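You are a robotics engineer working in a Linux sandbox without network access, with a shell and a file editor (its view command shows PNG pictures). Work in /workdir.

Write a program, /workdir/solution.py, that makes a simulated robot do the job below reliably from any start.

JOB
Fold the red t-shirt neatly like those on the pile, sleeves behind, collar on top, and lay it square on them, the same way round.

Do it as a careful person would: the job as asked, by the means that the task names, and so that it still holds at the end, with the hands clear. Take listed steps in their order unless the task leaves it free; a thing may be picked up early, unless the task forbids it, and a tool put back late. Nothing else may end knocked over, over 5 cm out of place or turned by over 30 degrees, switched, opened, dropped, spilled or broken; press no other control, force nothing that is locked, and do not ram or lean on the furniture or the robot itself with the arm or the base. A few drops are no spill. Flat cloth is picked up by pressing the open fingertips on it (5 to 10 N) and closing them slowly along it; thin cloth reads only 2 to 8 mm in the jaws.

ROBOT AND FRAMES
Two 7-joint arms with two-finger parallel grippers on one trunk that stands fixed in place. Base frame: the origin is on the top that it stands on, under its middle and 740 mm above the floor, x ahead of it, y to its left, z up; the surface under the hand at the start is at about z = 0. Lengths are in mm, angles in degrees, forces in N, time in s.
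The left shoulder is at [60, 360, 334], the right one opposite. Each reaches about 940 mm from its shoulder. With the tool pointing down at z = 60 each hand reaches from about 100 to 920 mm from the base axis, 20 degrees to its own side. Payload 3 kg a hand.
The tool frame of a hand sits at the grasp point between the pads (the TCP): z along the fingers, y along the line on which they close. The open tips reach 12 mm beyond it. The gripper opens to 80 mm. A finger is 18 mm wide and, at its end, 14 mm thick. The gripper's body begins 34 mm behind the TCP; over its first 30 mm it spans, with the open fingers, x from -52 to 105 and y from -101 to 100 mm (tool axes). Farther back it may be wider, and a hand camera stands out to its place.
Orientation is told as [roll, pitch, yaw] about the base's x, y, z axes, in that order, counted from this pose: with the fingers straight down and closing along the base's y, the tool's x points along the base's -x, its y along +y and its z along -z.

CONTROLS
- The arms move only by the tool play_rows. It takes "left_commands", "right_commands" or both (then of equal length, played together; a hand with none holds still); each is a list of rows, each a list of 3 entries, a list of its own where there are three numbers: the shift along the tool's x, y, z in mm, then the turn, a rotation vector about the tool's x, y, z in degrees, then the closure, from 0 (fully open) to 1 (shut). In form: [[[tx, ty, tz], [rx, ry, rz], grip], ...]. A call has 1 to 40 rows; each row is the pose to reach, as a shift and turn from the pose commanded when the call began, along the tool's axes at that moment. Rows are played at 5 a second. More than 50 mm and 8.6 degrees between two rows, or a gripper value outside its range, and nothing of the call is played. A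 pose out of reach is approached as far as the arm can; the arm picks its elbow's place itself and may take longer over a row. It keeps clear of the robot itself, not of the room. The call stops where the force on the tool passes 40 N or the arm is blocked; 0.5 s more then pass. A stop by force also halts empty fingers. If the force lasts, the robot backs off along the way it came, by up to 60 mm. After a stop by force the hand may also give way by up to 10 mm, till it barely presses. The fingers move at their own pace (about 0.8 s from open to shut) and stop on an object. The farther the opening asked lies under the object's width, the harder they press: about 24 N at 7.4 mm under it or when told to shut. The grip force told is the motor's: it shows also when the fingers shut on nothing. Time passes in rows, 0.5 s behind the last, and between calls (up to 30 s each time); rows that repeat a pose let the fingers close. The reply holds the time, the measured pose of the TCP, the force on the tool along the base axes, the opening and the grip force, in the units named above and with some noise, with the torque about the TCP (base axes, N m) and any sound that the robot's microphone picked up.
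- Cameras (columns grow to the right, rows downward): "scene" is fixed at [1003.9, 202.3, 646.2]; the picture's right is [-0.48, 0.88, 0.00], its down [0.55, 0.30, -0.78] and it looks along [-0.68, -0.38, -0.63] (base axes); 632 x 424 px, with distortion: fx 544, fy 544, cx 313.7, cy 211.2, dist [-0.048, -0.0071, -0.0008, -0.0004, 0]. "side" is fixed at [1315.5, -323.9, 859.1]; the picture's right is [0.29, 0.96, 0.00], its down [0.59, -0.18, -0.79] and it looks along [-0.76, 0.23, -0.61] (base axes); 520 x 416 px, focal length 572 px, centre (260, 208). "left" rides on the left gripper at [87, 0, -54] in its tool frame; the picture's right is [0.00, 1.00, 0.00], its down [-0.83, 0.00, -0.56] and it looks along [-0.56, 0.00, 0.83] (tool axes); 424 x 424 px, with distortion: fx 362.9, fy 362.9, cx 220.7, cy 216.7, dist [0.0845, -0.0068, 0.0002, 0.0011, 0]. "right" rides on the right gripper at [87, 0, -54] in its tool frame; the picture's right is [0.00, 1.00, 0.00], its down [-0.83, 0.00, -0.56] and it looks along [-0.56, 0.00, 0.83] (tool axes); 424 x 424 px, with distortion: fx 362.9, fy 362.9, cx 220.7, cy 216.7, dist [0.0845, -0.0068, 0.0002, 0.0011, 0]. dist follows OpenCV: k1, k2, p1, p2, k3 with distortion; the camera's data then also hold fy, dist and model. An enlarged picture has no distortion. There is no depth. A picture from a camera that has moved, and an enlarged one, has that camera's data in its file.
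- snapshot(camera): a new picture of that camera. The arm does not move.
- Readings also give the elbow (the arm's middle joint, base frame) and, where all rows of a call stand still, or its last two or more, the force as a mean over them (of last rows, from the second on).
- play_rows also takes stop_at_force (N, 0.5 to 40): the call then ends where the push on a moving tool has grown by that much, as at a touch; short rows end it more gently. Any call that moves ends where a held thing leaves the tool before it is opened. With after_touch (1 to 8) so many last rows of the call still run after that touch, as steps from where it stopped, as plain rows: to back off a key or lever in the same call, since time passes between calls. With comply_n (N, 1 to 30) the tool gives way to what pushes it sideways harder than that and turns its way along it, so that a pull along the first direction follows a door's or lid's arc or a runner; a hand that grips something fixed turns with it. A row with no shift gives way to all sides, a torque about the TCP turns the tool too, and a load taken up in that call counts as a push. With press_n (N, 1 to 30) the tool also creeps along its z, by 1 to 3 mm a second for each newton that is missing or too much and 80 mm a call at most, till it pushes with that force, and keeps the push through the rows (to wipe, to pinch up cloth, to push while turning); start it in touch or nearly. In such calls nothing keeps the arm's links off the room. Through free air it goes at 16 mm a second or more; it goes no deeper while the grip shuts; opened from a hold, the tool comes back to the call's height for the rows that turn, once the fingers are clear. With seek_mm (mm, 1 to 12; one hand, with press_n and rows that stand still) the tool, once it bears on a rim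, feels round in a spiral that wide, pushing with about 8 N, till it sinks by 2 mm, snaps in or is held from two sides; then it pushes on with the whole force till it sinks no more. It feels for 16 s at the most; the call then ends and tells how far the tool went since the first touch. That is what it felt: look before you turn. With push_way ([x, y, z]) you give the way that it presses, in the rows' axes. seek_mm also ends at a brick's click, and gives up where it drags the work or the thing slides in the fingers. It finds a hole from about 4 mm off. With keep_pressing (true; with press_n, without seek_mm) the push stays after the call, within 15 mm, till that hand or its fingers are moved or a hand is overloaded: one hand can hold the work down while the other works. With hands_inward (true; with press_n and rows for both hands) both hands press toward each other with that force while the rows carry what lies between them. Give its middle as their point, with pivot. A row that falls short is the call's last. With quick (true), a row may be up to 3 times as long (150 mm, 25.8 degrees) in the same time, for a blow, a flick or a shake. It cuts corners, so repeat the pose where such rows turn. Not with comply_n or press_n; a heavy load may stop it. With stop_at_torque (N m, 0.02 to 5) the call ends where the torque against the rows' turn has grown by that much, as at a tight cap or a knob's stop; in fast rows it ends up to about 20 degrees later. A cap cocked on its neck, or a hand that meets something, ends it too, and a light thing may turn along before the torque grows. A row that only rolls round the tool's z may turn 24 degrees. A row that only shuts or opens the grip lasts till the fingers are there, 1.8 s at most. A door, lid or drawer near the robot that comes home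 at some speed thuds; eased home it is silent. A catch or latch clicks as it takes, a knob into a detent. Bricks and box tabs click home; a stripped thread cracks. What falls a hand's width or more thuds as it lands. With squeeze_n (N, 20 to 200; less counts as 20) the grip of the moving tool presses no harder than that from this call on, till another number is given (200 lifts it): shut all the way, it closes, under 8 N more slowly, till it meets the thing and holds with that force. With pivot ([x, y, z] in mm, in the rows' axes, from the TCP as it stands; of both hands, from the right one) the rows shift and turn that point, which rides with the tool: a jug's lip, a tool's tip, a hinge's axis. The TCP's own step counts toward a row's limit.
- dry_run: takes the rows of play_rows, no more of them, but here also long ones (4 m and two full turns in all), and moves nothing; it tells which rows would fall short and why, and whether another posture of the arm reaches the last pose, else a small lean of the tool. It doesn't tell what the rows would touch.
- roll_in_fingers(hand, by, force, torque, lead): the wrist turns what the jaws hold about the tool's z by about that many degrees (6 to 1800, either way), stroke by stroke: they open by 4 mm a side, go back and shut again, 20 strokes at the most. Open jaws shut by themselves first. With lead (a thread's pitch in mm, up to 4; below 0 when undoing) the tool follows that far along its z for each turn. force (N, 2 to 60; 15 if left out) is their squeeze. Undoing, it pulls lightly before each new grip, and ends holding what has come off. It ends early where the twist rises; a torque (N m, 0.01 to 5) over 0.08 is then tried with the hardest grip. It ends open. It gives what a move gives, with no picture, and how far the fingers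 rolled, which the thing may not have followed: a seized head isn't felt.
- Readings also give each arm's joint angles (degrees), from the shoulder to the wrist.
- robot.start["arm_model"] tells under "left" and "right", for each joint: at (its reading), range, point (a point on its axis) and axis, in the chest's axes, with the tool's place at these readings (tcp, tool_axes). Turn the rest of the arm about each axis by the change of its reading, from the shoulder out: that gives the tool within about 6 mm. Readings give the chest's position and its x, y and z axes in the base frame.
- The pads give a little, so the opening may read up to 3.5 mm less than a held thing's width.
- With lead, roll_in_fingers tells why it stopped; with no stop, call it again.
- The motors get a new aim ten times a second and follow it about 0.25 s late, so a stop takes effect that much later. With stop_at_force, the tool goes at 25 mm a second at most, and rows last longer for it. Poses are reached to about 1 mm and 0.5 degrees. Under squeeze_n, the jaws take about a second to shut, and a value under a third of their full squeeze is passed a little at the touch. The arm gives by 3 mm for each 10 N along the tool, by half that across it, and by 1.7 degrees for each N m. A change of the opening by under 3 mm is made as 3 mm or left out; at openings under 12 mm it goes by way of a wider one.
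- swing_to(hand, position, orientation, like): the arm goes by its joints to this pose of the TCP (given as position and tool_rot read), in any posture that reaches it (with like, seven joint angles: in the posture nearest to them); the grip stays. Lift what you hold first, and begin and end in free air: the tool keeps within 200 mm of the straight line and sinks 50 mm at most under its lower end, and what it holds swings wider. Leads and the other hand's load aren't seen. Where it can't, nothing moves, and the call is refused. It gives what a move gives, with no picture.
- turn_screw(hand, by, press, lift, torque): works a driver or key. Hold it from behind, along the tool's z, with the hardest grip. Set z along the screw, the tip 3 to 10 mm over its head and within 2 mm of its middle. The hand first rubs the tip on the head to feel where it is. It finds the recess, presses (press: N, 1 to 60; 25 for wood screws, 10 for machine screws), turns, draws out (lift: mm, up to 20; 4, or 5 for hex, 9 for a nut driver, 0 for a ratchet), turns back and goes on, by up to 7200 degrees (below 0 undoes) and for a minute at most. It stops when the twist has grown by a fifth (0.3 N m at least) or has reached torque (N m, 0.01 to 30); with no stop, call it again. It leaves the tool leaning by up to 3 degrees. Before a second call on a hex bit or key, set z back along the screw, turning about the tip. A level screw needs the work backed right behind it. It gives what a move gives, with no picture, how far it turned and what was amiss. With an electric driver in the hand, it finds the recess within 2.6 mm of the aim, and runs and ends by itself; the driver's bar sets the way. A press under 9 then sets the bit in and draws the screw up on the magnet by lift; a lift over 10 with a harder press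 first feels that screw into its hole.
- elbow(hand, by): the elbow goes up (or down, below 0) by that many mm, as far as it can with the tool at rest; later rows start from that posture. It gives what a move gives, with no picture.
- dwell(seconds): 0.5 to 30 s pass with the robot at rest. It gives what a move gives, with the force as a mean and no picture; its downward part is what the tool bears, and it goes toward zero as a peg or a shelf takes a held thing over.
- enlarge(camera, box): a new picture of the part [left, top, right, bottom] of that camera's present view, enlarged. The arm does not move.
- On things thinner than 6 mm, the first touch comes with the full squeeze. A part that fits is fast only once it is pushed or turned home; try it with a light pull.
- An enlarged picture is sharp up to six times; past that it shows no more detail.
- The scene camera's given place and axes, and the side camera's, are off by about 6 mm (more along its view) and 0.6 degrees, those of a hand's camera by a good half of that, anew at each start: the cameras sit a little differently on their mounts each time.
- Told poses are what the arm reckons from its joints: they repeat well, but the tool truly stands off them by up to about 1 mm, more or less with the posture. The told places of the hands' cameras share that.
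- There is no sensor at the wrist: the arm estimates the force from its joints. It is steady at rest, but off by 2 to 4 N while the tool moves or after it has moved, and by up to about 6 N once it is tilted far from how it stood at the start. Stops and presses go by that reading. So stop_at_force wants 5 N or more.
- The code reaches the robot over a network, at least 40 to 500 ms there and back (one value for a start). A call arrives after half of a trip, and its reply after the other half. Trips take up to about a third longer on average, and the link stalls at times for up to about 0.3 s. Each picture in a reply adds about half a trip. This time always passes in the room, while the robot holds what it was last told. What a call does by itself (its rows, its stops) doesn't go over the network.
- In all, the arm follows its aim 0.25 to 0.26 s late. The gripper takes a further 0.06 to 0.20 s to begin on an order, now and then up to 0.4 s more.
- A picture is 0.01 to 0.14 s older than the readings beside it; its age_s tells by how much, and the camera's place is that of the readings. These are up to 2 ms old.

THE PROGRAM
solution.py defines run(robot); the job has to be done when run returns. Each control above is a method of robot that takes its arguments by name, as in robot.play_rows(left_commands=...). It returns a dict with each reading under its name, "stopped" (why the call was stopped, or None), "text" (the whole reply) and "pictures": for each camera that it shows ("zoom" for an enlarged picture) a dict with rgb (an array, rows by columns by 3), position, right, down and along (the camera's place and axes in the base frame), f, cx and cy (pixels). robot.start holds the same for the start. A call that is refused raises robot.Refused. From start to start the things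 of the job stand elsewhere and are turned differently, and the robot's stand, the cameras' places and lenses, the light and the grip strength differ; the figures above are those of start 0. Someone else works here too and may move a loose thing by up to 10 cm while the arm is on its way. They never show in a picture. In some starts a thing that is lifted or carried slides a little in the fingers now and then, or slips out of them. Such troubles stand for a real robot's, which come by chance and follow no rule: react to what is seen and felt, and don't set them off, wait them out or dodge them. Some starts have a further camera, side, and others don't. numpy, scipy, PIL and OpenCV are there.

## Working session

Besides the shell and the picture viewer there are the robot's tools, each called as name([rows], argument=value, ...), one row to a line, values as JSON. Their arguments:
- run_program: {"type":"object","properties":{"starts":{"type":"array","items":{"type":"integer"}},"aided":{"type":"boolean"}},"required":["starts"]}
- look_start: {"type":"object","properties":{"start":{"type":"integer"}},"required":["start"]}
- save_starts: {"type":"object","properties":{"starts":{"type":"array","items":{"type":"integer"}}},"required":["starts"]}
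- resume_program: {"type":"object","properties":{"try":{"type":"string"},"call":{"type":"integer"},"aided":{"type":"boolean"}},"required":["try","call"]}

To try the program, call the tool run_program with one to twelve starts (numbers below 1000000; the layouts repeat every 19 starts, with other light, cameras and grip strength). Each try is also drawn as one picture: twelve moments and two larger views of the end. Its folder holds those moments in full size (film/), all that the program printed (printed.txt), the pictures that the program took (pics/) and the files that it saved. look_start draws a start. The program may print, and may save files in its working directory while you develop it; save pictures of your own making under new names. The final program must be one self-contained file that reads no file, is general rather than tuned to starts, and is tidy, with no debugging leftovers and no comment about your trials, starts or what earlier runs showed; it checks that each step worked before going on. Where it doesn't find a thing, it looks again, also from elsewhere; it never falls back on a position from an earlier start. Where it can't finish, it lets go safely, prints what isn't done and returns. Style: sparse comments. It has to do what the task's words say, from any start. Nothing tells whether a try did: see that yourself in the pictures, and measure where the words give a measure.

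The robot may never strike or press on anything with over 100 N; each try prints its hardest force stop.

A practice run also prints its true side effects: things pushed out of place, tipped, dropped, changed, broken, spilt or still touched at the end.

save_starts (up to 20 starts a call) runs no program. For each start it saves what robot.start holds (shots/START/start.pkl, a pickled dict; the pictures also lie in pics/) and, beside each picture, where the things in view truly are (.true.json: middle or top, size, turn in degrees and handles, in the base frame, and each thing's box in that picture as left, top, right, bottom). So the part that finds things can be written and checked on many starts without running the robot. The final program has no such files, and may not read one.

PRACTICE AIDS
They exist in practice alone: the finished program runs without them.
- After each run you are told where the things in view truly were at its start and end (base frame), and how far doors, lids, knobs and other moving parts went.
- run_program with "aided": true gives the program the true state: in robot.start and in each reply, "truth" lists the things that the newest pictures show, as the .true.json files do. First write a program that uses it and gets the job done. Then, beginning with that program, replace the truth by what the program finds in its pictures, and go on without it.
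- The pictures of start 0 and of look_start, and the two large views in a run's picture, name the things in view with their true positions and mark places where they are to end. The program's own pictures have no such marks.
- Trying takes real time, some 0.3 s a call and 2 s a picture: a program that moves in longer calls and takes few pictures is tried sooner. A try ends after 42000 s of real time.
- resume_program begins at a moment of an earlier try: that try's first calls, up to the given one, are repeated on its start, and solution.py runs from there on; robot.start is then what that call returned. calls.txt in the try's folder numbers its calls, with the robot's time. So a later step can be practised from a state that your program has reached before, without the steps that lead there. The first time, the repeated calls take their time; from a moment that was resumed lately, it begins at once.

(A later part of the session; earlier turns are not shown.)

View /workdir/w/a.jpg

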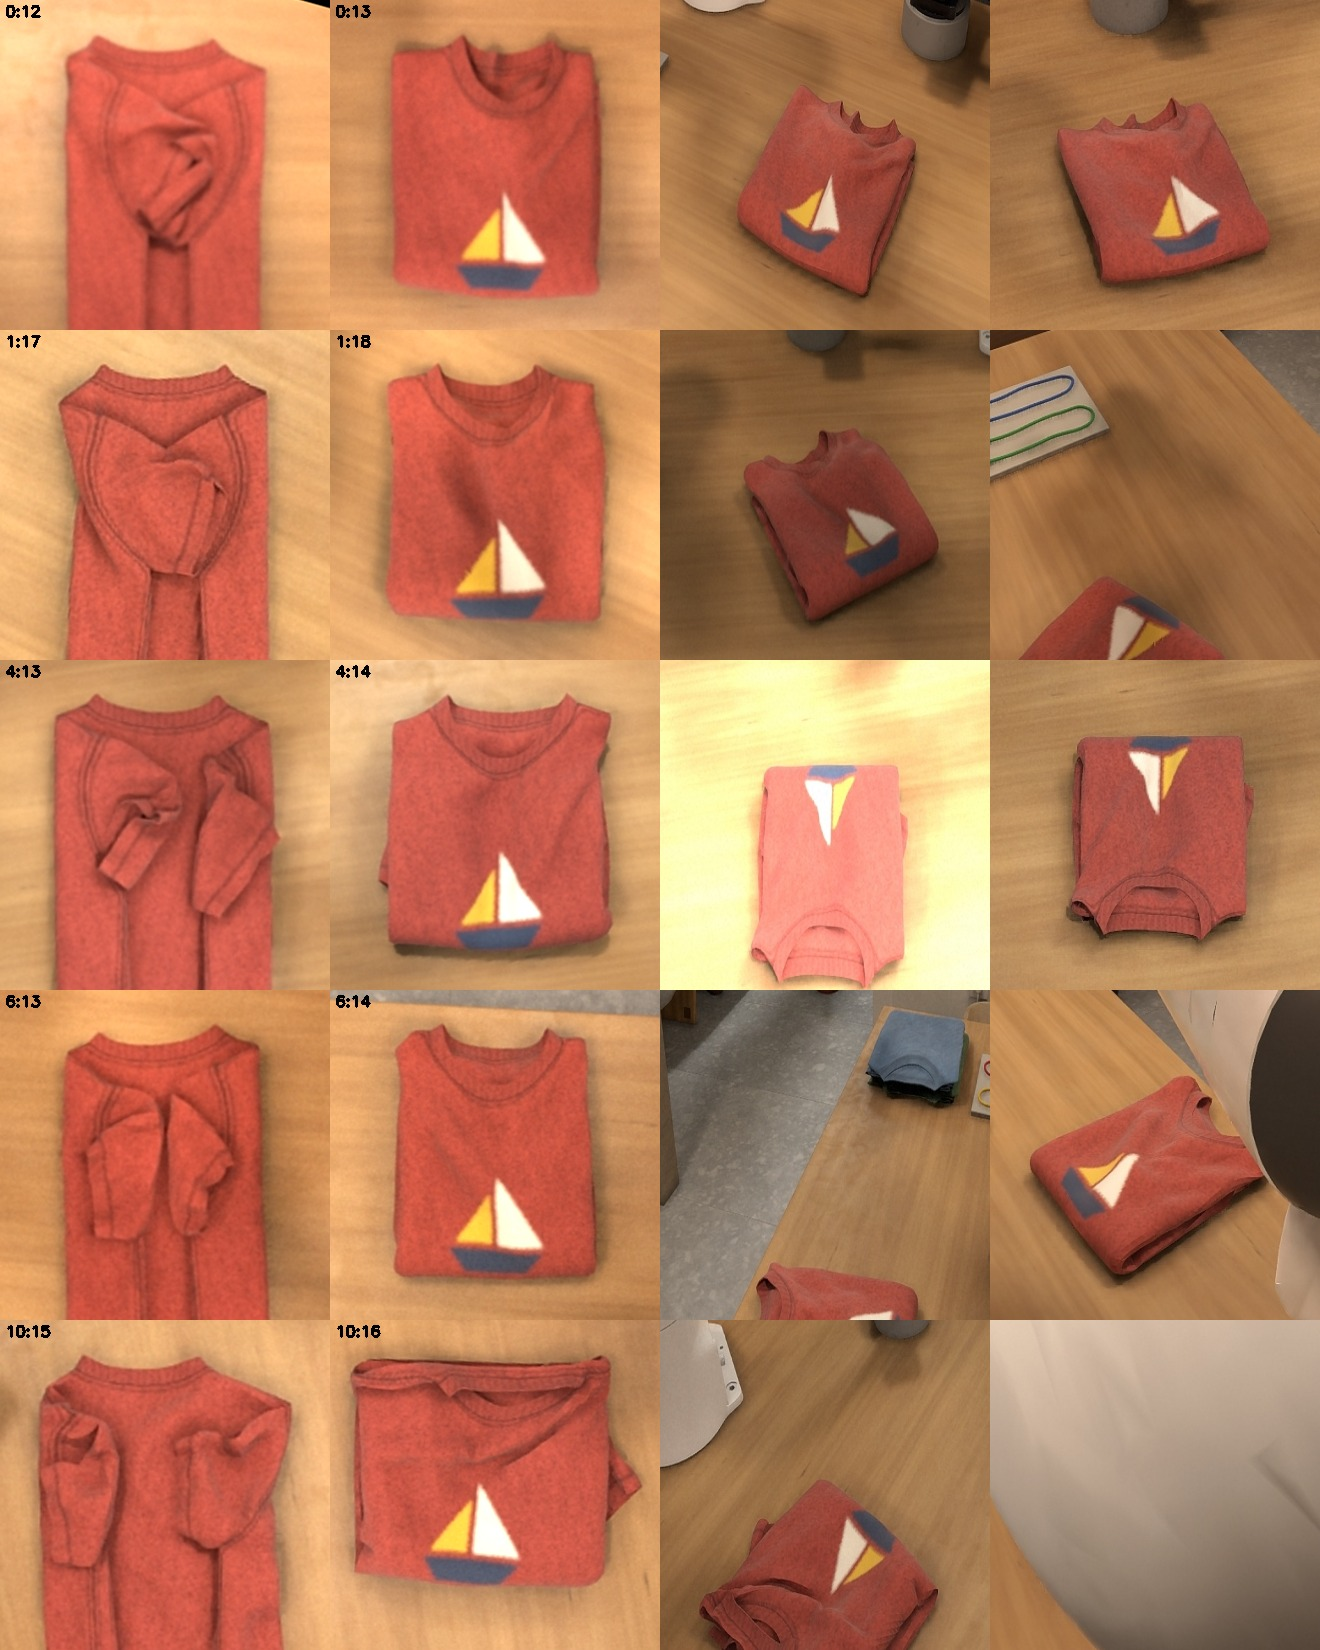

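```bash
cd /workdir; wc -l src/*.py old/008/exp.py; cat src/p1_motion.py src/p2_vision.py
```

```text
  103 src/dbg.py
   12 src/exp.py
  247 src/p1_motion.py
  125 src/p2_vision.py
  145 src/p3_shirt.py
  136 src/p4_plan.py
  161 src/p5_skills.py
  193 src/p6_job.py
   55 old/008/exp.py
 1177 total
"""Spreads the red t-shirt, folds it like those on the pile and lays it on them."""
import contextlib
import functools
import itertools

import cv2
import numpy as np
from scipy import ndimage
from scipy.spatial import cKDTree
from scipy.spatial.transform import Rotation

# A pose is (x, y, z, yaw, pitch, roll, opening) in mm and degrees.
X, Y, Z, YAW, PITCH, ROLL, GAP = range(7)
HANDS = ("left", "right")
SIDE = {"left": 1, "right": -1}
OTHER = {"left": "right", "right": "left"}
SHOULDER = {h: np.array([60.0, 360.0 * SIDE[h], 334.0]) for h in HANDS}
PARK = {h: np.array([430.0, 500.0 * SIDE[h], 260.0, -25.0 * SIDE[h], 0, 0, 80]) for h in HANDS}
PARK_JOINTS = [-21, -22, 0, 152, 0, 49, -46]
UPPER_ARM, FOREARM, WRIST_OFFSET, TOOL_LENGTH = 326.6, 392.8, 88.0, 207.0
BALL_RADII = np.array([85, 80, 80, 85, 58, 58, 54, 38, 38, 30])
CAMERA = np.array([87.0, 0.0, -54.0])
HOVER = 100.0
EMPTY_GAP = 1.5


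class Failed(Exception):
    pass


def length(v):
    return np.sqrt(np.einsum("...i,...i", v, v))


def unit(v):
    return v / (length(v)[..., None] + 1e-9)


def heading(v):
    v = np.asarray(v)
    return np.degrees(np.arctan2(v[..., 1], v[..., 0]))


def way(angle):
    return np.stack([np.cos(np.radians(angle)), np.sin(np.radians(angle))], -1)


def wrap(angle, period=360.0):
    return (angle + period / 2) % period - period / 2


def axes(poses):
    angles = np.moveaxis(np.radians(poses[..., YAW:GAP]), -1, 0)
    (cy, cp, cr), (sy, sp, sr) = np.cos(angles), np.sin(angles)
    x = np.stack([-cy * cp, -sy * cp, sp], -1)
    y = np.stack([cy * sp * sr - sy * cr, sy * sp * sr + cy * cr, cp * sr], -1)
    return np.stack([x, y, np.cross(x, y)], -1)


def easy_yaw(hand, poses):
    """The yaw at which the last joint is in the middle of its range."""
    return heading(poses[..., :2] - SHOULDER[hand][:2]) - 45 * SIDE[hand]


def arm_model(hand, poses):
    """Centres of balls that cover the arm, and the arm's margins (mm) to its limits and to the robot's stand."""
    shoulder, tcp = SHOULDER[hand], poses[..., :3]
    tx, ty, tz = np.moveaxis(axes(poses), -1, 0)
    top = tcp - TOOL_LENGTH * tz
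    elbow = shoulder + [0, 0, 300]
    for _ in range(2):
        back = elbow - top
        wrist = top + WRIST_OFFSET * unit(back - (back * tz).sum(-1, keepdims=True) * tz)
        reach = length(wrist - shoulder)[..., None]
        out = (wrist - shoulder) / reach
        along = np.clip((UPPER_ARM ** 2 - FOREARM ** 2 + reach ** 2) / (2 * reach), -UPPER_ARM, UPPER_ARM)
        elbow = shoulder + along * out + np.sqrt(UPPER_ARM ** 2 - along ** 2) * unit([0, 0, 1] - out[..., 2:] * out)
    palm = tcp - 65 * tz
    balls = np.stack([elbow, (2 * elbow + wrist) / 3, (elbow + 2 * wrist) / 3, wrist, top, tcp - 135 * tz,
                      palm, palm + 68 * ty, palm - 68 * ty, palm + 90 * tx], -2)
    posts = [(length(balls[..., 3:, :2] - at) - BALL_RADII[3:]).min(-1) - radius
             for at, radius in (([0, 0], 40), (shoulder[:2], 95), (SHOULDER[OTHER[hand]][:2], 110))]
    aside, above = length((wrist - shoulder)[..., :2]), np.maximum((wrist - shoulder)[..., Z], 0)
    twist = abs(poses[..., YAW] - easy_yaw(hand, poses))
    return balls, np.stack([np.hypot(aside, above) - 220, aside - 140, 705 - reach[..., 0], 3 * (158 - twist), *posts], -1)


def margins(poses):
    balls, limits = zip(*(arm_model(h, p) for h, p in poses.items()))
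    if len(balls) == 2:
        gaps = length(balls[0][..., :, None, :] - balls[1][..., None, :, :]) - BALL_RADII - BALL_RADII[:, None]
        limits += (gaps.min((-1, -2))[..., None] - 12,)
    return np.concatenate(limits, -1)


def room(poses):
    """Margin (mm) of simultaneous hand poses to the arms' limits and to each other."""
    return margins(poses).min(-1)


def sweep(hand, start, end, steps=12):
    """Poses from start to end that swing round the shoulder, never closer to it than the ends."""
    share = np.linspace(0, 1, steps + 1)[1:]
    start, end = np.broadcast_arrays(start, end)
    poses = start[..., None, :] + share[:, None] * (end - start)[..., None, :]
    a, b = (p[..., None, :2] - SHOULDER[hand][:2] for p in (start, end))
    radius = length(a) + share * (length(b) - length(a))
    poses[..., :2] = SHOULDER[hand][:2] + radius[..., None] * way(heading(a) + share * (heading(b) - heading(a)))
    return poses


def changed(pose, **values):
    pose = np.array(pose, float)
    for name, value in values.items():
        pose[..., ("x", "y", "z", "yaw", "pitch", "roll", "gap").index(name)] = value
    return pose


def leeway(poses):
    """Least and most change of yaw, pitch and roll that a hand holding cloth can afford; more high in the air."""
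    air = np.clip((poses[..., Z:YAW] - 130) / 150, 0, 1)
    return [-12, -10, 0] - air * [12, 22, 32], [12, 22, 0] + air * [12, 10, 32]


def leaned(hand, poses):
    """Tips the tool where that eases a pose too near to the shoulder or too far from it."""
    out = poses[..., :2] - SHOULDER[hand][:2]
    reach = np.hypot(length(out) - WRIST_OFFSET, poses[..., Z] + TOOL_LENGTH - SHOULDER[hand][Z])
    wanted = np.maximum(345 - length(out), 0) * (poses[..., Z] < 300) - np.maximum(reach - 675, 0)
    low, high = (limit[..., 1:] for limit in leeway(poses))
    effect = way(poses[..., YAW] - heading(out))
    use = effect * high / high[..., :1]
    lean = np.degrees(wanted[..., None] * use / ((use * effect).sum(-1, keepdims=True) + 0.15) / TOOL_LENGTH)
    pitch, roll = np.moveaxis(np.clip(poses[..., PITCH:GAP] + lean, low, high), -1, 0)
    return changed(poses, pitch=pitch, roll=roll)


def eased(poses):
    """Tips and turns the tools, step by step, wherever that gives cramped arms more room."""
    def strain(trial):
        turned = sum(((trial[h] - first[h]) ** 2).sum(-1) for h in trial)
        return (np.maximum(20 - margins(trial), 0) ** 2).sum(-1) + 0.3 * turned

    cramped = room(poses) < 15
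    first = {h: p[cramped] for h, p in poses.items()}
    best, least = dict(first), strain(first)
    for step, hand, axis in itertools.product((12, -12, 10, -10, 6, -6, 3, -3) * bool(cramped.any()), poses, np.eye(3)):
        low, high = leeway(first[hand]) + first[hand][:, YAW:GAP] * [1, 0, 0]
        trial = best[hand].copy()
        trial[:, YAW:GAP] = np.clip(trial[:, YAW:GAP] + step * axis, low, high)
        cost = strain({**best, hand: trial})
        best[hand], least = np.where((cost < least)[:, None], trial, best[hand]), np.minimum(cost, least)
    poses = {h: p.copy() for h, p in poses.items()}
    for h in poses:
        poses[h][cramped] = best[h]
    return poses


class Arms:
    def __init__(self, robot):
        self.robot, self.reading = robot, robot.start
        self.pose = {h: self.measured(h) for h in HANDS}
        self.released = []

    def measured(self, hand):
        r = self.reading
        pose = np.array([*r[hand + "_position"], *r[hand + "_tool_rot"][::-1], r[hand + "_grip_width"]], float)
        return changed(pose, yaw=easy_yaw(hand, pose) + wrap(pose[YAW] - easy_yaw(hand, pose)))

    def holds(self, hand):
        return self.reading[hand + "_grip_width"] > EMPTY_GAP

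    def play(self, rows, **options):
        """Plays one pose a row; tells whether all of them were reached."""
        count = len(next(iter(rows.values())))
        for part in np.array_split(np.arange(count), -(-count // 40)):
            commands = {}
            for h in rows:
                poses, frame = np.asarray(rows[h])[part], axes(self.pose[h])
                shifts = (poses[:, :3] - self.pose[h][:3]) @ frame
                turns = Rotation.from_matrix(frame.T @ axes(poses)).as_rotvec(degrees=True)
                grips = np.clip(1 - poses[:, GAP] / 80, 0, 1)
                commands[h + "_commands"] = [list(row) for row in zip(shifts.tolist(), turns.tolist(), grips.tolist())]
            self.reading = self.robot.play_rows(**commands, **options)
            reached = not self.reading["stopped"]
            for h in rows:
                aim, now = np.array(rows[h][part[-1]], float), self.measured(h)
                off = wrap(now[YAW:GAP] - aim[YAW:GAP])
                if self.reading["stopped"] or abs(off).max() > 1.5:
                    aim[YAW:GAP] += off
                if "press_n" not in options and (length(now[:3] - aim[:3]) > 12 or abs(off).max() > 6):
                    reached = False
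                aim[:3] = now[:3]
                self.pose[h] = aim
            if not reached:
                return False
        return True

    def timed(self, paths, speed):
        """Rows along the paths, easing in and out, at about that speed (mm/s) at most."""
        paths = {h: np.vstack([self.pose[h], p]) for h, p in paths.items()}
        steps = np.array([np.diff(p, axis=0) for p in paths.values()])
        turning = abs(steps[..., YAW]) + length(steps[..., PITCH:GAP])
        cost = np.maximum(length(steps[..., :3]) / (speed / 5), turning / 8.2).max(0) + 1e-6
        at = np.r_[0, np.cumsum(cost)]
        pace = np.r_[0.5, np.ones(max(0, int(np.ceil(at[-1] - 1.4)))), 0.65, 0.25]
        times = np.cumsum(pace) / pace.sum() * at[-1]
        return {h: np.stack([np.interp(times, at, column) for column in p.T], 1) for h, p in paths.items()}

    def follow(self, paths, speed=235):
        return self.play(self.timed(paths, speed))

    def rise(self):
        """Lifts the hands off the table, and an elbow that has drifted sideways."""
        low = {h: [changed(p, z=HOVER)] for h, p in self.pose.items() if p[Z] < HOVER - 12}
        if low:
            self.follow(low)
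        for h in HANDS:
            if length(arm_model(h, self.pose[h])[0][0] - self.reading[h + "_elbow"]) > 70:
                with contextlib.suppress(self.robot.Refused):
                    self.reading = self.robot.elbow(hand=h, by=150)

    def route(self, goals):
        """Paths to the goals, in the order that keeps the arms farthest apart."""
        routes = [[goals], [PARK, goals]]
        for h in HANDS:
            routes += [[{**goals, h: self.pose[h]}, goals], [{**goals, h: PARK[h]}, goals],
                       [{**self.pose, h: PARK[h]}, {**goals, h: PARK[h]}, goals]]
        options = []
        for route in routes:
            paths = {h: np.vstack([sweep(h, a[h], b[h]) for a, b in zip([self.pose] + route, route)]) for h in HANDS}
            options.append((min(room(paths).min(), 25) - 5 * len(route), paths))
        return max(options, key=lambda option: option[0])[1]

    def travel(self, goals):
        """Takes the empty hands to the goals and parks a hand that has none."""
        goals = {**PARK, **goals}
        self.rise()
        if self.follow(self.route(goals)):
            return True
        self.rise()
        for h in sorted(HANDS, key=lambda h: length(self.pose[h][:2] - PARK[h][:2])):
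            with contextlib.suppress(self.robot.Refused):
                self.reading = self.robot.swing_to(hand=h, position=PARK[h][:3].tolist(), orientation=[0, 0, PARK[h][YAW]],
                                                   like=PARK_JOINTS)
                self.pose[h] = self.measured(h)
        return self.follow(self.route(goals))


# Pictures are redrawn as seen from straight above, on a grid over the table.
CELL = 2.0
ORIGIN = np.array([-200.0, -900.0])
GRID = np.dstack(np.mgrid[0:600, 0:900]) * CELL + ORIGIN
LEAST_AREA = 8000.0


def project(picture, points):
    rays = np.asarray(points, float) - picture["position"]
    depth = rays @ picture["along"]
    depth = np.where(depth > 1, depth, np.nan)
    x, y = rays @ picture["right"] / depth, rays @ picture["down"] / depth
    k1, k2, p1, p2, k3 = picture.get("dist", np.zeros(5))
    r = np.where(x * x + y * y < 1.5, x * x + y * y, np.nan)
    x, y = x * k + 2 * p1 * x * y + p2 * (r + 2 * x * x), y * k + p1 * (r + 2 * y * y) + 2 * p2 * x * y
    return np.stack([picture["f"] * x + picture["cx"], picture.get("fy", picture["f"]) * y + picture["cy"]], -1)


def sample(layer, points, outside=0.0):
    cells = np.moveaxis((np.asarray(points, float)[..., None, :2] - ORIGIN) / CELL, -1, 0)
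    return ndimage.map_coordinates(np.asarray(layer, np.float32), cells, order=1, cval=outside)[..., 0]


def morph(mask, operation, size):
    cells = int(size / CELL) | 1
    disc = cv2.getStructuringElement(cv2.MORPH_ELLIPSE, (cells, cells))
    return cv2.morphologyEx(mask.astype(np.uint8), operation, disc) > 0


def largest(mask):
    labels, count = ndimage.label(mask)
    return labels == 1 + np.argmax(np.bincount(labels.ravel())[1:]) if count else mask


def depth_in(mask):
    """Distance (mm) to the mask's border, negative outside."""
    inside, outside = (cv2.distanceTransform(m.astype(np.uint8), cv2.DIST_L2, 5) for m in (mask, ~mask))
    return np.where(mask, inside - 0.5, 0.5 - outside) * CELL


def area(mask):
    return mask.sum() * CELL ** 2


def resampled(polygon, spacing):
    closed = np.vstack([polygon, polygon[:1]])
    at = np.r_[0, np.cumsum(length(np.diff(closed, axis=0)))]
    count = int(at[-1] / spacing)
    marks = (np.arange(count) + 0.5) * at[-1] / count
    points = np.stack([np.interp(marks, at, column) for column in closed.T], 1)
    tangents = unit(np.roll(points, -1, 0) - np.roll(points, 1, 0))
    sense = np.sign(cv2.contourArea(points.astype(np.float32), True))
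    return points, sense * tangents[:, ::-1] * [1, -1]


def outline(mask, spacing=4.0):
    """Points along the mask's border and their outward normals."""
    contours, _ = cv2.findContours(mask.astype(np.uint8), cv2.RETR_EXTERNAL, cv2.CHAIN_APPROX_NONE)
    border = max(contours, key=len)[:, 0, ::-1] * CELL + ORIGIN
    points, normals = resampled(ndimage.gaussian_filter1d(border, 1.5, axis=0, mode="wrap"), spacing)
    return points + normals * CELL / 2, normals


def middle_of(mask):
    return (GRID[mask].min(0) + GRID[mask].max(0)) / 2


def tips(mask):
    """Corners of the outline, and the share of cloth round each (small for a sharp one)."""
    border = outline(mask)[0]
    disc = cv2.getStructuringElement(cv2.MORPH_ELLIPSE, (51, 51)).astype(np.float32)
    fullness = sample(cv2.filter2D(mask.astype(np.float32), -1, disc / disc.sum()), border)
    corner = (fullness == ndimage.minimum_filter1d(fullness, 21, mode="wrap")) & (fullness < max(0.40, fullness.min() + 0.03))
    return border[corner], fullness[corner]


def inward(mask, tip):
    cells = GRID[mask]
    return unit(cells[length(cells - tip) < 45].mean(0) - tip)


class View:
    """A hand camera's picture mapped onto a level plane, and the things told apart in it by colour."""

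    def __init__(self, picture, level=4.0):
        self.picture = picture
        rgb = np.ascontiguousarray(picture["rgb"])
        pixels = project(picture, np.dstack([GRID, np.full(GRID.shape[:2], level)]))
        u, v = np.moveaxis(np.nan_to_num(pixels, nan=-9).astype(np.float32) - 0.5, -1, 0)
        self.rgb = cv2.remap(rgb, u, v, cv2.INTER_LINEAR)
        u, v = u / (rgb.shape[1] - 1), v / (rgb.shape[0] - 1)
        fingers = (v > 0.71) & (abs(u - 0.5) > 0.27)
        self.seen = (u > 0) & (u < 1) & (v > 0) & (v < 1) & ~fingers
        r, g, b = np.moveaxis(np.log(cv2.GaussianBlur(self.rgb.astype(np.float32), (0, 0), 0.6) + 6), -1, 0)
        warm, yellow = r - g, g - b
        red = self.seen & (warm - yellow > 0.27) & (warm > 0.4)
        self.wood = self.seen & ~red & (warm + yellow > 0.43) & (yellow - warm < 0.4)
        cloth = red & morph(largest(morph(red, cv2.MORPH_OPEN, 10)), cv2.MORPH_DILATE, 10)
        self.motif = morph(morph(cloth, cv2.MORPH_CLOSE, 110) & self.seen & ~red & ~self.wood, cv2.MORPH_OPEN, 6)
        self.shirt = ndimage.binary_fill_holes(morph(cloth | self.motif, cv2.MORPH_CLOSE, 6))
        cool = self.seen & (warm < -0.04) & ~self.shirt
        self.pile = ndimage.binary_fill_holes(largest(morph(cool, cv2.MORPH_OPEN, 22)))

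    def shows_all(self, mask):
        return area(mask) > LEAST_AREA and self.seen[morph(mask, cv2.MORPH_DILATE, 10)].all()

    def face_up(self):
        return area(self.motif & (depth_in(self.shirt) > 30)) > 500


def aiming_error(first, second):
    """Shift (px) of a camera's true centre, from two views straight down that differ by a turn about the vertical."""
    window = np.clip(depth_in(first.seen & second.seen) / 60 - 0.5, 0, 1)
    colours = [np.log(view.rgb.astype(np.float32) + 6) for view in (first, second)]
    details = [(cv2.GaussianBlur(c, (0, 0), 1) - cv2.GaussianBlur(c, (0, 0), 4)) * window[..., None] for c in colours]
    a, b = ((d - 0.8 * d.mean(-1, keepdims=True)).astype(np.float32) for d in details)
    match = cv2.resize(cv2.matchTemplate(b, a[20:-20, 20:-20], cv2.TM_CCORR_NORMED), None, fx=9, fy=9, interpolation=cv2.INTER_CUBIC)
    if match.max() < 0.4:
        return np.zeros(2)
    shift = (np.array(np.unravel_index(match.argmax(), match.shape)) - len(match) // 2) * CELL / 9
    turn = np.transpose([np.subtract(second.picture[axis], first.picture[axis])[:2] for axis in ("right", "down")])
    return np.linalg.solve(turn, shift) * first.picture["f"] / first.picture["position"][Z]
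```

```bash
cd /workdir; cat src/p3_shirt.py
```

```text
# The flat shirt: across and up from the middle of its hem, in mm.
HEM, ARMPIT, CUFF_LOW, CUFF_TOP, SEAM, NECK, COLLAR, NAPE = HALF_PATTERN = np.array(
    [[158, 0], [159, 255], [204, 243], [249, 340], [137, 401], [63, 429], [52, 437], [20, 427]], float)
MIRROR = np.array([-1.0, 1.0])
PATTERN = np.vstack([HALF_PATTERN, HALF_PATTERN[::-1] * MIRROR])
EDGE, EDGE_NORMALS = resampled(PATTERN, 8.0)


class Frame:
    """Place and direction of a shirt on the table; angle is the way from hem to collar."""

    def __init__(self, origin, angle):
        self.origin, self.angle = np.asarray(origin, float), angle
        self.up, self.across = way(angle), way(np.asarray(angle) - 90)

    def __getitem__(self, index):
        return Frame(self.origin[index], np.asarray(self.angle)[index])

    def place(self, points):
        points = np.asarray(points, float)
        return self.origin + points[..., :1] * self.across + points[..., 1:2] * self.up

    def local(self, points):
        shift = np.asarray(points)[..., :2] - self.origin
        return np.stack([shift @ self.across, shift @ self.up], -1)

    def sides(self, mask, up):
        """Where the mask begins and ends across, that far up."""
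        cells = self.local(GRID[mask])
        return np.percentile(cells[np.argsort(abs(cells[:, 1] - up))[:400], 0], [0, 100])

    def ends(self, mask, across):
        """Where the mask begins and ends lengthwise, that far across."""
        return Frame(self.origin, self.angle + 90).sides(mask, -across)


class Shape:
    def __init__(self, mask):
        self.border, self.normals = outline(mask)
        self.tree, self.depth = cKDTree(self.border), depth_in(mask)


class Fit(Frame):
    """The pattern laid on the part of an outline that follows it."""

    def __init__(self, shape, origin, angle):
        border, normals = shape.border, shape.normals
        for reach in (16, 12, 9, 7, 7):
            super().__init__(origin, angle)
            edge = self.place(EDGE)
            distance, nearest = shape.tree.query(edge)
            facing = (normals[nearest] * (self.place(EDGE_NORMALS) - origin)).sum(1) > 0.85
            use = facing & (distance < reach)
            if use.sum() < 8:
                break
            middle, n = edge[use].mean(0), normals[nearest[use]]
            arms = edge[use] - middle
            system = np.c_[n, (arms[:, 0] * n[:, 1] - arms[:, 1] * n[:, 0]) / 100]
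            error = ((border[nearest[use]] - edge[use]) * n).sum(1)
            step = np.linalg.solve(system.T @ system + 0.5 * np.eye(3), system.T @ error)
            angle = angle + np.degrees(step[2] / 100)
            origin = Frame(middle + step[:2], angle).place(-self.local(middle))
        self.on_edge = facing & (distance < 10)
        self.cover = sample(shape.depth, edge, -99)
        self.score = (facing * np.exp(-(distance / 7) ** 2)).mean()

    def shows(self, point, radius):
        """Share of the pattern's edge round that point, or its mirror image if less, which lies on the outline."""
        return min(self.on_edge[length(EDGE - np.multiply(point, side)) < radius].mean() for side in (1, MIRROR))

    def shows_hem(self):
        corners = self.shows(HEM, 60)
        return self.shows([0, 0], 100) > 0.5 and corners > 0.7 and self.score > 0.33 or self.shows([158, 90], 80) > 0.8 and self.score > 0.42

    def shoulder_reach(self, side):
        """How far out from the collar the outline follows that shoulder."""
        shoulder = (EDGE[:, 1] > SEAM[1] - 10) & (side * EDGE[:, 0] > NECK[0])
        return abs(EDGE[shoulder & ~self.on_edge, 0]).min(initial=SEAM[0] + 14) - 14


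def fit_pattern(mask):
    shape = Shape(mask)
    border, normals, middle = shape.border, shape.normals, shape.border.mean(0)
    centre = np.array([0, COLLAR[1] / 2])
    peaks = []
    for angle in range(0, 360, 3):
        turned = Frame([0, 0], angle)
        i, j = np.nonzero(normals @ turned.place(EDGE_NORMALS).T > 0.97)
        shifts = border[i] - middle - turned.place(EDGE - centre)[j]
        votes = np.histogram2d(*shifts.T, bins=100, range=[[-300, 300]] * 2)[0]
        votes = cv2.GaussianBlur(votes, (0, 0), 1.0)
        cell = np.array(np.unravel_index(votes.argmax(), votes.shape))
        peaks.append((votes.max(), angle, middle + cell * 6 - 297 - turned.place(centre)))
    peaks.sort(key=lambda peak: -peak[0])
    fits = [Fit(shape, origin, angle) for _, angle, origin in peaks[:40]]
    return sorted(fits, key=lambda fit: -fit.score)


def hem_corners(mask, fits):
    corners = tips(mask)[0]
    for fit in fits:
        wanted = fit.place([HEM, HEM * MIRROR])
        found = corners[length(corners - wanted[:, None]).argmin(1)]
        plausible = length(found - wanted).max() < 70 and 240 < length(found[0] - found[1]) < 335
        if fit.shows_hem() or plausible and fit.score > 0.37:
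            return found if plausible else wanted


def shoulder_points(fits):
    for fit in fits:
        across = np.array([side * fit.shoulder_reach(side) for side in (-1, 1)])
        if fit.score > max(0.21, 0.85 * fits[0].score) and fit.shows([0, NAPE[1]], 70) > 0.55 and np.ptp(across) > 180:
            return fit.place(np.c_[across, np.interp(abs(across), *np.transpose([NECK, SEAM]))])


def lies_flat(mask, fit):
    border = fit.local(outline(mask)[0])
    beyond = np.array([-cv2.pointPolygonTest(PATTERN.astype(np.float32), point, True) for point in border.tolist()])
    body = abs(EDGE[:, 0]) < 135
    return (fit.shows([158, 125], 95) > 0.8 and fit.shows([95, 415], 50) > 0.6
            and fit.cover[body].min() > -34 and fit.cover[body & (EDGE[:, 1] > 200)].min() > -20
            and beyond[abs(border[:, 1] - 300) > 100].max() < 16
            and min(np.ptp(fit.sides(mask, up)) for up in (50, 120, 190)) > 298
            and abs(fit.sides(mask, CUFF_TOP[1])).min() > 178)


class Packet(Frame):
    """The rectangle round a folded shirt: the origin is the middle of the end away from the collar."""

    def __init__(self, mask, angle=None):
        border, normals = outline(mask)
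        turn = np.degrees(np.angle(((normals @ [1, 1j]) ** 4).sum())) / 4
        if angle is None:
            angle = turn + 90 * (np.ptp(border @ way(turn)) < np.ptp(border @ way(turn + 90)))
            along = GRID[mask] @ way(angle)
            angle += 180 * ((along > along.max() - 16).sum() > (along < along.min() + 16).sum())
        turned = Frame([0, 0], wrap(angle + wrap(turn - angle, 90)))
        low, high = turned.local(border).min(0), turned.local(border).max(0)
        super().__init__(turned.place([(low[0] + high[0]) / 2, low[1]]), turned.angle)
        self.size = high - low
        self.middle = self.place([0, self.size[1] / 2])
        self.corners = self.place(self.size * np.array([[-0.5, 0], [0.5, 0], [0.5, 1], [-0.5, 1]]))
        self.fullness = area(mask) / self.size.prod()
```

```bash
cd /workdir; cat src/p4_plan.py src/p5_skills.py
```

```text
# A track lists (x, y, z, heading of the closing line) from the pinch, where that heading points into the cloth,
# to the release, and last the point where the open fingers leave the cloth.
TOUCH, LET_GO, PILE_TOP = 14.0, 21.0, 42.0


def waypoint(xy, z, closing):
    xy = np.asarray(xy, float)
    return np.stack(np.broadcast_arrays(xy[..., 0], xy[..., 1], z, closing), -1)


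def track(*waypoints, brush=16.0):
    waypoints = np.broadcast_arrays(*waypoints)
    onward = unit((waypoints[-1] - waypoints[-2]) * [1, 1, 0, 0])
    return np.stack([*waypoints, waypoints[-1] + brush * onward], -2)


def hand_choices(tracks):
    close = len(tracks) == 2 and length(tracks[0][..., :2] - tracks[1][..., :2]).min() < 200
    for hands in itertools.permutations(HANDS, len(tracks)):
        for turns in itertools.product((-90, 90), repeat=len(tracks)):
            poses, twist = {}, 0
            for hand, turn, path in zip(hands, turns, tracks):
                pose = np.concatenate([path + [0, 0, 0, turn], np.zeros(path.shape[:-1] + (3,))], -1)
                off = (pose[..., YAW] - easy_yaw(hand, pose)).mean(-1)
                pose[..., YAW] += (wrap(off) - off)[..., None]
                poses[hand], twist = leaned(hand, changed(pose, pitch=-8 * close)), twist + abs(wrap(off))
            yield poses, 40 - twist / 20


def assign_hands(tracks):
    """The margin of the best way to share the tracks among the hands, and their poses."""
    def rated(poses, limit):
        return min(room(poses).min(), limit), poses, limit

    rough = sorted(itertools.starmap(rated, hand_choices(tracks)), key=lambda choice: -choice[0])
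    fine = [rated(eased(poses), limit) for margin, poses, limit in rough[:3] if margin > rough[0][0] - 45]
    return max(fine, key=lambda choice: choice[0])[:2]


def best_room(tracks, fine=False):
    choices = list(hand_choices(tracks))
    rooms = np.array([np.minimum(room(poses).min(-1), limit) for poses, limit in choices])
    if fine:
        hopeful = (rooms > np.maximum(rooms.max(0) - 30, -90)) & (rooms.max(0) < 15) & (rooms >= np.sort(rooms, axis=0)[-3])
        for i, (poses, _) in enumerate(choices):
            rooms[i, hopeful[i]] = room(eased({h: p[hopeful[i]] for h, p in poses.items()})).min(-1)
    return rooms.max(0)


def pinch_room(frame, points, fine=False):
    closing = frame.angle + heading(points[1] - points[0])
    return best_room([waypoint(frame.place(point), TOUCH, closing)[..., None, :] for point in points], fine)


def fold_track(frame, start, end, gap, last, brush=40.0, steps=8):
    """Turns the cloth over in an arc, so that the point under the inner finger goes from start to end."""
    shift = np.subtract(end, start)
    rise = max(0.36 * length(shift), 28)
    closing = frame.angle + 90 * np.round(heading(shift) / 90) - 90
    arc = [waypoint(frame.place(start + shift * (1 - np.cos(t)) / 2), TOUCH + (last - TOUCH) * t / np.pi + rise * np.sin(t), closing)
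           for t in np.linspace(0, np.pi, steps + 1)[1:]]
    return track(waypoint(frame.place(start) - gap / 2 * way(closing), TOUCH, closing), *arc, brush=brush)


def halving_room(frame, fine=False):
    return best_room([fold_track(frame, (x, 395), (x, 10), 30, 32, steps=1) for x in (-70, 70)], fine)


def folding_room(frame, fine=False):
    sides = [best_room([fold_track(frame, (side * 130, 25), (side * 36, 25), 28, LET_GO, steps=1),
                        fold_track(frame, (side * 175, 337), (side * 20, 337), 28, LET_GO, steps=1)], fine) for side in (1, -1)]
    return np.min([*sides, np.maximum(halving_room(frame), 15)], axis=0)


def placements(clearance, footprint, keep=1200):
    """Frames in which the footprint lies best on the free table, and its clearance in each."""
    spots = GRID[::8, ::8][clearance[::8, ::8] > 0.55 * clearance.max()]
    angles = np.tile(np.arange(-180, 180, 7.5), len(spots))
    origins = Frame(np.repeat(spots, 48, axis=0), angles).place(-footprint.mean(0))
    rim = np.vstack([footprint, resampled(footprint, 50)[0]])
    clear = sample(clearance, Frame(origins[:, None], angles[:, None]).place(rim), -99).min(1)
    best = np.argsort(-np.minimum(clear, 25) + np.random.default_rng(0).random(len(clear)))[:keep]
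    return Frame(origins[best], angles[best]), clear[best]


def hang_tracks(frame, point, closing, drop, run, level=0.0):
    """Lifts one point and lays the cloth out behind it, so that the point ends at the frame's origin."""
    turned = closing + wrap(frame.angle - closing, 180)
    start = frame.place([0, -run - 20])
    return [track(waypoint(point, level + TOUCH, closing), waypoint(point, level + 200, closing), waypoint((point + start) / 2, drop + 20, turned),
                  waypoint(start, drop + 20, turned), waypoint(frame.place([0, -0.55 * run]), 0.55 * drop, turned),
                  waypoint(frame.origin, LET_GO, turned))]


def spread_tracks(frame, points, drop, run, flip, stretch=0.0, last=LET_GO):
    """Lifts two points, left and right as seen from the cloth, and lays the cloth out behind the frame's origin."""
    middle, across = np.mean(points, 0), points[1] - points[0]
    before = heading(across) - 90
    after = before + wrap(frame.angle + 180 * (not flip) - before)
    start = frame.place([0, -run - 25])
    tracks = []
    for side, point in zip((-1, 1), points):
        def held(centre, z, share):
            angle = before + share * (after - before)
            return waypoint(centre + side * way(angle + 90) * (length(across) + stretch) / 2, z, angle)
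        rising = [held(middle + s * (start - middle), (0.5 + 0.5 * s ** 0.5) * (drop + 35), s) for s in (0, 0.25, 0.5, 0.75, 1)]
        sinking = [held(frame.place([0, -back * run]), max(height * drop, last), 1) for back, height in ((0.6, 0.56), (0.18, 0.14), (0, 0))]
        tracks.append(track(waypoint(point, TOUCH, before), *rising, *sinking))
    return tracks


def slide_track(clearance, packet, middle, angle):
    """The way of the packet's middle to its new place that keeps it best on the free table."""
    share = np.linspace(0, 1, 13)
    roomy = GRID.reshape(-1, 2)[clearance.argmax()] - (packet.middle + middle) / 2
    rim = np.vstack([packet.corners, resampled(packet.corners, 50)[0]])
    rim = Frame(packet.middle, packet.angle).local(rim)
    options = []
    for bulge, turning in itertools.product((0, 0.4, 0.8), ((0, 1), (0, 0.6), (0, 0.3), (0.25, 0.6), (0.4, 1))):
        places = packet.middle + np.outer(share, middle - packet.middle) + np.outer(np.sin(np.pi * share), bulge * roomy)
        angles = packet.angle + np.interp(share, turning, (0, wrap(angle - packet.angle)))
        clear = sample(clearance, Frame(places[:, None], angles[:, None]).place(rim), -99).min(1)
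        options.append((np.minimum(clear, 15).sum() - 20 * bulge + 10 * np.ptp(turning), waypoint(places, TOUCH, angles)))
    return max(options, key=lambda option: option[0])[1]


def drag_track(packet, pile, bite, gap, lift=105.0, landing=10.0):
    """Draws the packet by its folded edge from behind the pile up onto it."""
    end = (pile.size[1] - packet.size[1]) / 2 + 3 + landing
    return track(waypoint(packet.place([0, bite - gap / 2]), TOUCH + 3, packet.angle),
                 waypoint(packet.place([0, bite + 5]), 75, packet.angle), waypoint(packet.place([0, bite - 15]), lift, packet.angle),
                 waypoint(pile.place([0, pile.size[1] - 50]), lift, packet.angle + wrap(pile.angle - packet.angle)),
                 waypoint(pile.place([0, end + 70]), PILE_TOP + 42, packet.angle + wrap(pile.angle - packet.angle)),
                 waypoint(pile.place([0, end]), PILE_TOP + 33, packet.angle + wrap(pile.angle - packet.angle)))


def facing_out(points, mask):
    """The two points in the order left, right as seen from the cloth."""
    points = np.array(points)
    outward = way(heading(points[1] - points[0]) + 90)
    return points if (points[0] - GRID[mask].mean(0)) @ outward > 0 else points[::-1]


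class Eyes:
    """Finds things with the hand cameras and keeps a map of the free table."""

    def __init__(self, robot, arms):
        self.robot, self.arms = robot, arms
        self.free, self.known = np.zeros((2,) + GRID.shape[:2], bool)
        self.clearance, self.places = None, {}
        self.errors = {h: np.zeros(2) for h in HANDS}

    def snap(self, hand, level=4.0):
        picture = dict(self.robot.snapshot(camera=hand)["pictures"][hand])
        picture["cx"], picture["cy"] = self.errors[hand] + [picture["cx"], picture["cy"]]
        return View(picture, level)

    def calibrate(self):
        views = []
        for yaw in (-130, 10):
            goals = {h: changed(PARK[h], yaw=yaw * SIDE[h], pitch=34) for h in HANDS}
            for h, pose in goals.items():
                pose[:3] = [430, 260 * SIDE[h], 620] - axes(pose) @ CAMERA
            if not self.arms.travel(goals):
                return
            views.append({h: self.snap(h) for h in HANDS})
        self.errors = {h: aiming_error(views[0][h], views[1][h]) for h in HANDS}

    def look(self, target, height=650.0, level=4.0):
        """Looks down on the target with whichever hand does that best."""
        yaw, pitch, away = (v.ravel() for v in np.meshgrid(np.arange(-180, 180, 15.0), [34, 26, 18, 10], [1, 0.92]))
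        options = []
        for hand in HANDS:
            poses = changed(np.tile(PARK[hand], (len(yaw), 1)), yaw=yaw, pitch=pitch)
            frames = axes(poses)
            poses[:, :3] = [*target, 0] - frames @ [-0.49, 0, 0.87] * (height * away)[:, None] - frames @ CAMERA
            margin = room({hand: poses, OTHER[hand]: np.broadcast_to(PARK[OTHER[hand]], poses.shape)})
            effort = abs(yaw - self.arms.pose[hand][YAW]) / 10 + abs(yaw - easy_yaw(hand, poses)) / 20
            score = np.minimum(margin, 40) - 0.6 * abs(pitch - 34) - 150 * (1 - away) - effort
            options.append((score.max(), hand, poses[score.argmax()]))
        for _, hand, pose in sorted(options, key=lambda option: -option[0]):
            if self.arms.travel({hand: pose}):
                view = self.snap(hand, level)
                if level < 20:
                    self.map_table(view)
                return view
        raise Failed("the arms cannot get to a place to look from")

    def map_table(self, view):
        sure, covered = morph(view.seen, cv2.MORPH_ERODE, 20), morph(view.shirt, cv2.MORPH_DILATE, 30)
        self.free = np.where(sure & ~covered, view.wood, self.free | sure & ~self.known)
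        self.known |= sure
        self.clearance = depth_in(largest(morph(~morph(~self.free, cv2.MORPH_OPEN, 10), cv2.MORPH_OPEN, 60)))

    def survey(self):
        """Looks over the table for its free part, the shirt and the pile."""
        sizes = {"shirt": LEAST_AREA, "pile": LEAST_AREA}
        self.places = {}
        for count, spot in enumerate(([420, 200], [250, -100], [480, -420], [650, 0], [600, 450], [250, -600], [250, 600])):
            view = self.look(spot)
            for name in sizes:
                mask = getattr(view, name)
                if area(mask) > sizes[name]:
                    sizes[name], self.places[name] = area(mask), middle_of(mask)
            if count >= 2 and len(self.places) == 2:
                return
        raise Failed("the " + " and the ".join(name for name in sizes if name not in self.places) + " cannot be found")

    def find(self, name, height=650.0, level=4.0):
        """A view that shows all of the shirt or the pile."""
        for attempt in range(5):
            view = self.look(self.places[name] + 40 * (attempt > 1) * way(120 * attempt), height if attempt < 2 else 680, level)
            mask = getattr(view, name)
            if area(mask) < LEAST_AREA:
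                self.survey()
                continue
            self.places[name] = middle_of(mask)
            if view.shows_all(mask) or attempt == 4:
                return view
        raise Failed(f"the {name} cannot be found")


class Hands(Arms):
    """Handles cloth."""

    def press(self, hands, force):
        for rows in (5, 3, 3, 5, 5):
            self.play({h: [self.pose[h]] * rows for h in hands}, press_n=force)
            hands = [h for h in hands if self.reading[h + "_ft_force"][Z] < force / 2 and f"({h} hand)" not in self.reading["text"]]
            if not hands:
                break

    def pinch(self, poses, inwards, gap):
        """Closes on the cloth so that the inner finger stays where it is."""
        if not self.play({h: [changed(p, z=p[Z] + up, gap=gap) for up in (62, 42, 28, 19, 13, 9)] for h, p in poses.items()}):
            return False
        self.press(list(poses), 7)
        rows = {h: [changed(self.pose[h] + np.r_[share * inwards[h] * gap / 2, up, np.zeros(4)], gap=(1 - share) * gap)
                    for share, up in ((0.25, 0), (0.5, 0), (0.75, 0), (1, 0), (1.2, 2), (1.3, 6))] for h in poses}
        if not self.play(rows):
            self.play({h: np.array(r[1:]) + [0, 0, 1, 0, 0, 0, 0] for h, r in rows.items()})
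        return all(self.holds(h) for h in poses)

    def let_go(self, onward, gap):
        """Opens so that the finger behind stays where it is, brushes onward and lifts the hands off."""
        rows = {}
        for h, step in onward.items():
            first = unit(step) * gap / 2
            stages = [(share * first, 0, share) for share in (0.4, 0.7, 1)] + [(first + share * (step - first), 1, 1) for share in (0.4, 0.8)]
            rows[h] = [changed(self.pose[h] + np.r_[shift, up, np.zeros(4)], gap=share * gap)
                       for shift, up, share in stages + [(step, up, 1) for up in (8, 25, 50, 70, 76)]]
        self.play(rows)

    def tauten(self, paths):
        """Draws the hands apart to the paths' span, or narrows the paths if the cloth is taut before."""
        outward = {h: np.r_[unit((p[1] - paths[OTHER[h]][1])[:2]), np.zeros(5)] for h, p in paths.items()}

        def missing():
            return sum((p[1] - self.pose[h]) @ outward[h] for h, p in paths.items()) / 2

        if missing() > 4:
            self.follow({h: [changed(self.pose[h], z=70)] for h in paths})
            if not self.play({h: [self.pose[h] + missing() * outward[h]] for h in paths}, stop_at_force=5):
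                return {h: p - (missing() + 2) * outward[h] for h, p in paths.items()}
        return paths

    def carry(self, tracks, gap, speed, shake_at=0):
        """Pinches the cloth at the tracks' starts, takes it along them and lets go."""
        paths = assign_hands(tracks)[1]
        if not self.travel({h: changed(p[0], z=p[0, Z] + HOVER - TOUCH, gap=gap) for h, p in paths.items()}):
            return False
        if not self.pinch({h: p[0] for h, p in paths.items()}, {h: way(t[0, 3]) for h, t in zip(paths, tracks)}, gap):
            self.let_go({h: np.zeros(2) for h in paths}, gap)
            return False
        if len(paths) == 2:
            paths = self.tauten(paths)
        if shake_at and self.follow({h: p[1:shake_at + 1] for h, p in paths.items()}):
            self.play({h: [changed(self.pose[h], z=self.pose[h][Z] - dip) for dip in (80, 0, 80, 0)] for h in paths}, quick=True)
        done = self.follow({h: p[shake_at + 1:-1] for h, p in paths.items()}, speed)
        if not done and any(self.holds(h) and self.pose[h][Z] > p[-1, Z] + 60 for h, p in paths.items()):
            self.follow({h: [changed(p[-2], z=p[-2, Z] + 15)] for h, p in paths.items()}, 150)
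        done = done and all(self.holds(h) for h in paths)
        self.released = [self.pose[h][:2] for h in paths]
        self.let_go({h: p[-1, :2] - p[-2, :2] for h, p in paths.items()}, gap)
        return done

    def slide(self, path):
        """Presses the open fingertips on folded cloth and slides it over the table."""
        choices = [assign_hands([path + [0, 0, 0, turn]]) for turn in (0, 90)]
        (hand, poses), = choices[int(choices[0][0] < min(20, choices[1][0]))][1].items()
        poses = changed(poses, gap=80)
        if not (self.travel({hand: changed(poses[0], z=HOVER)}) and self.follow({hand: [changed(poses[0], z=34)]}, 90)):
            return False
        self.press([hand], 9)
        return self.play(self.timed({hand: changed(poses[1:], z=self.pose[hand][Z])}, 110), press_n=9)
```

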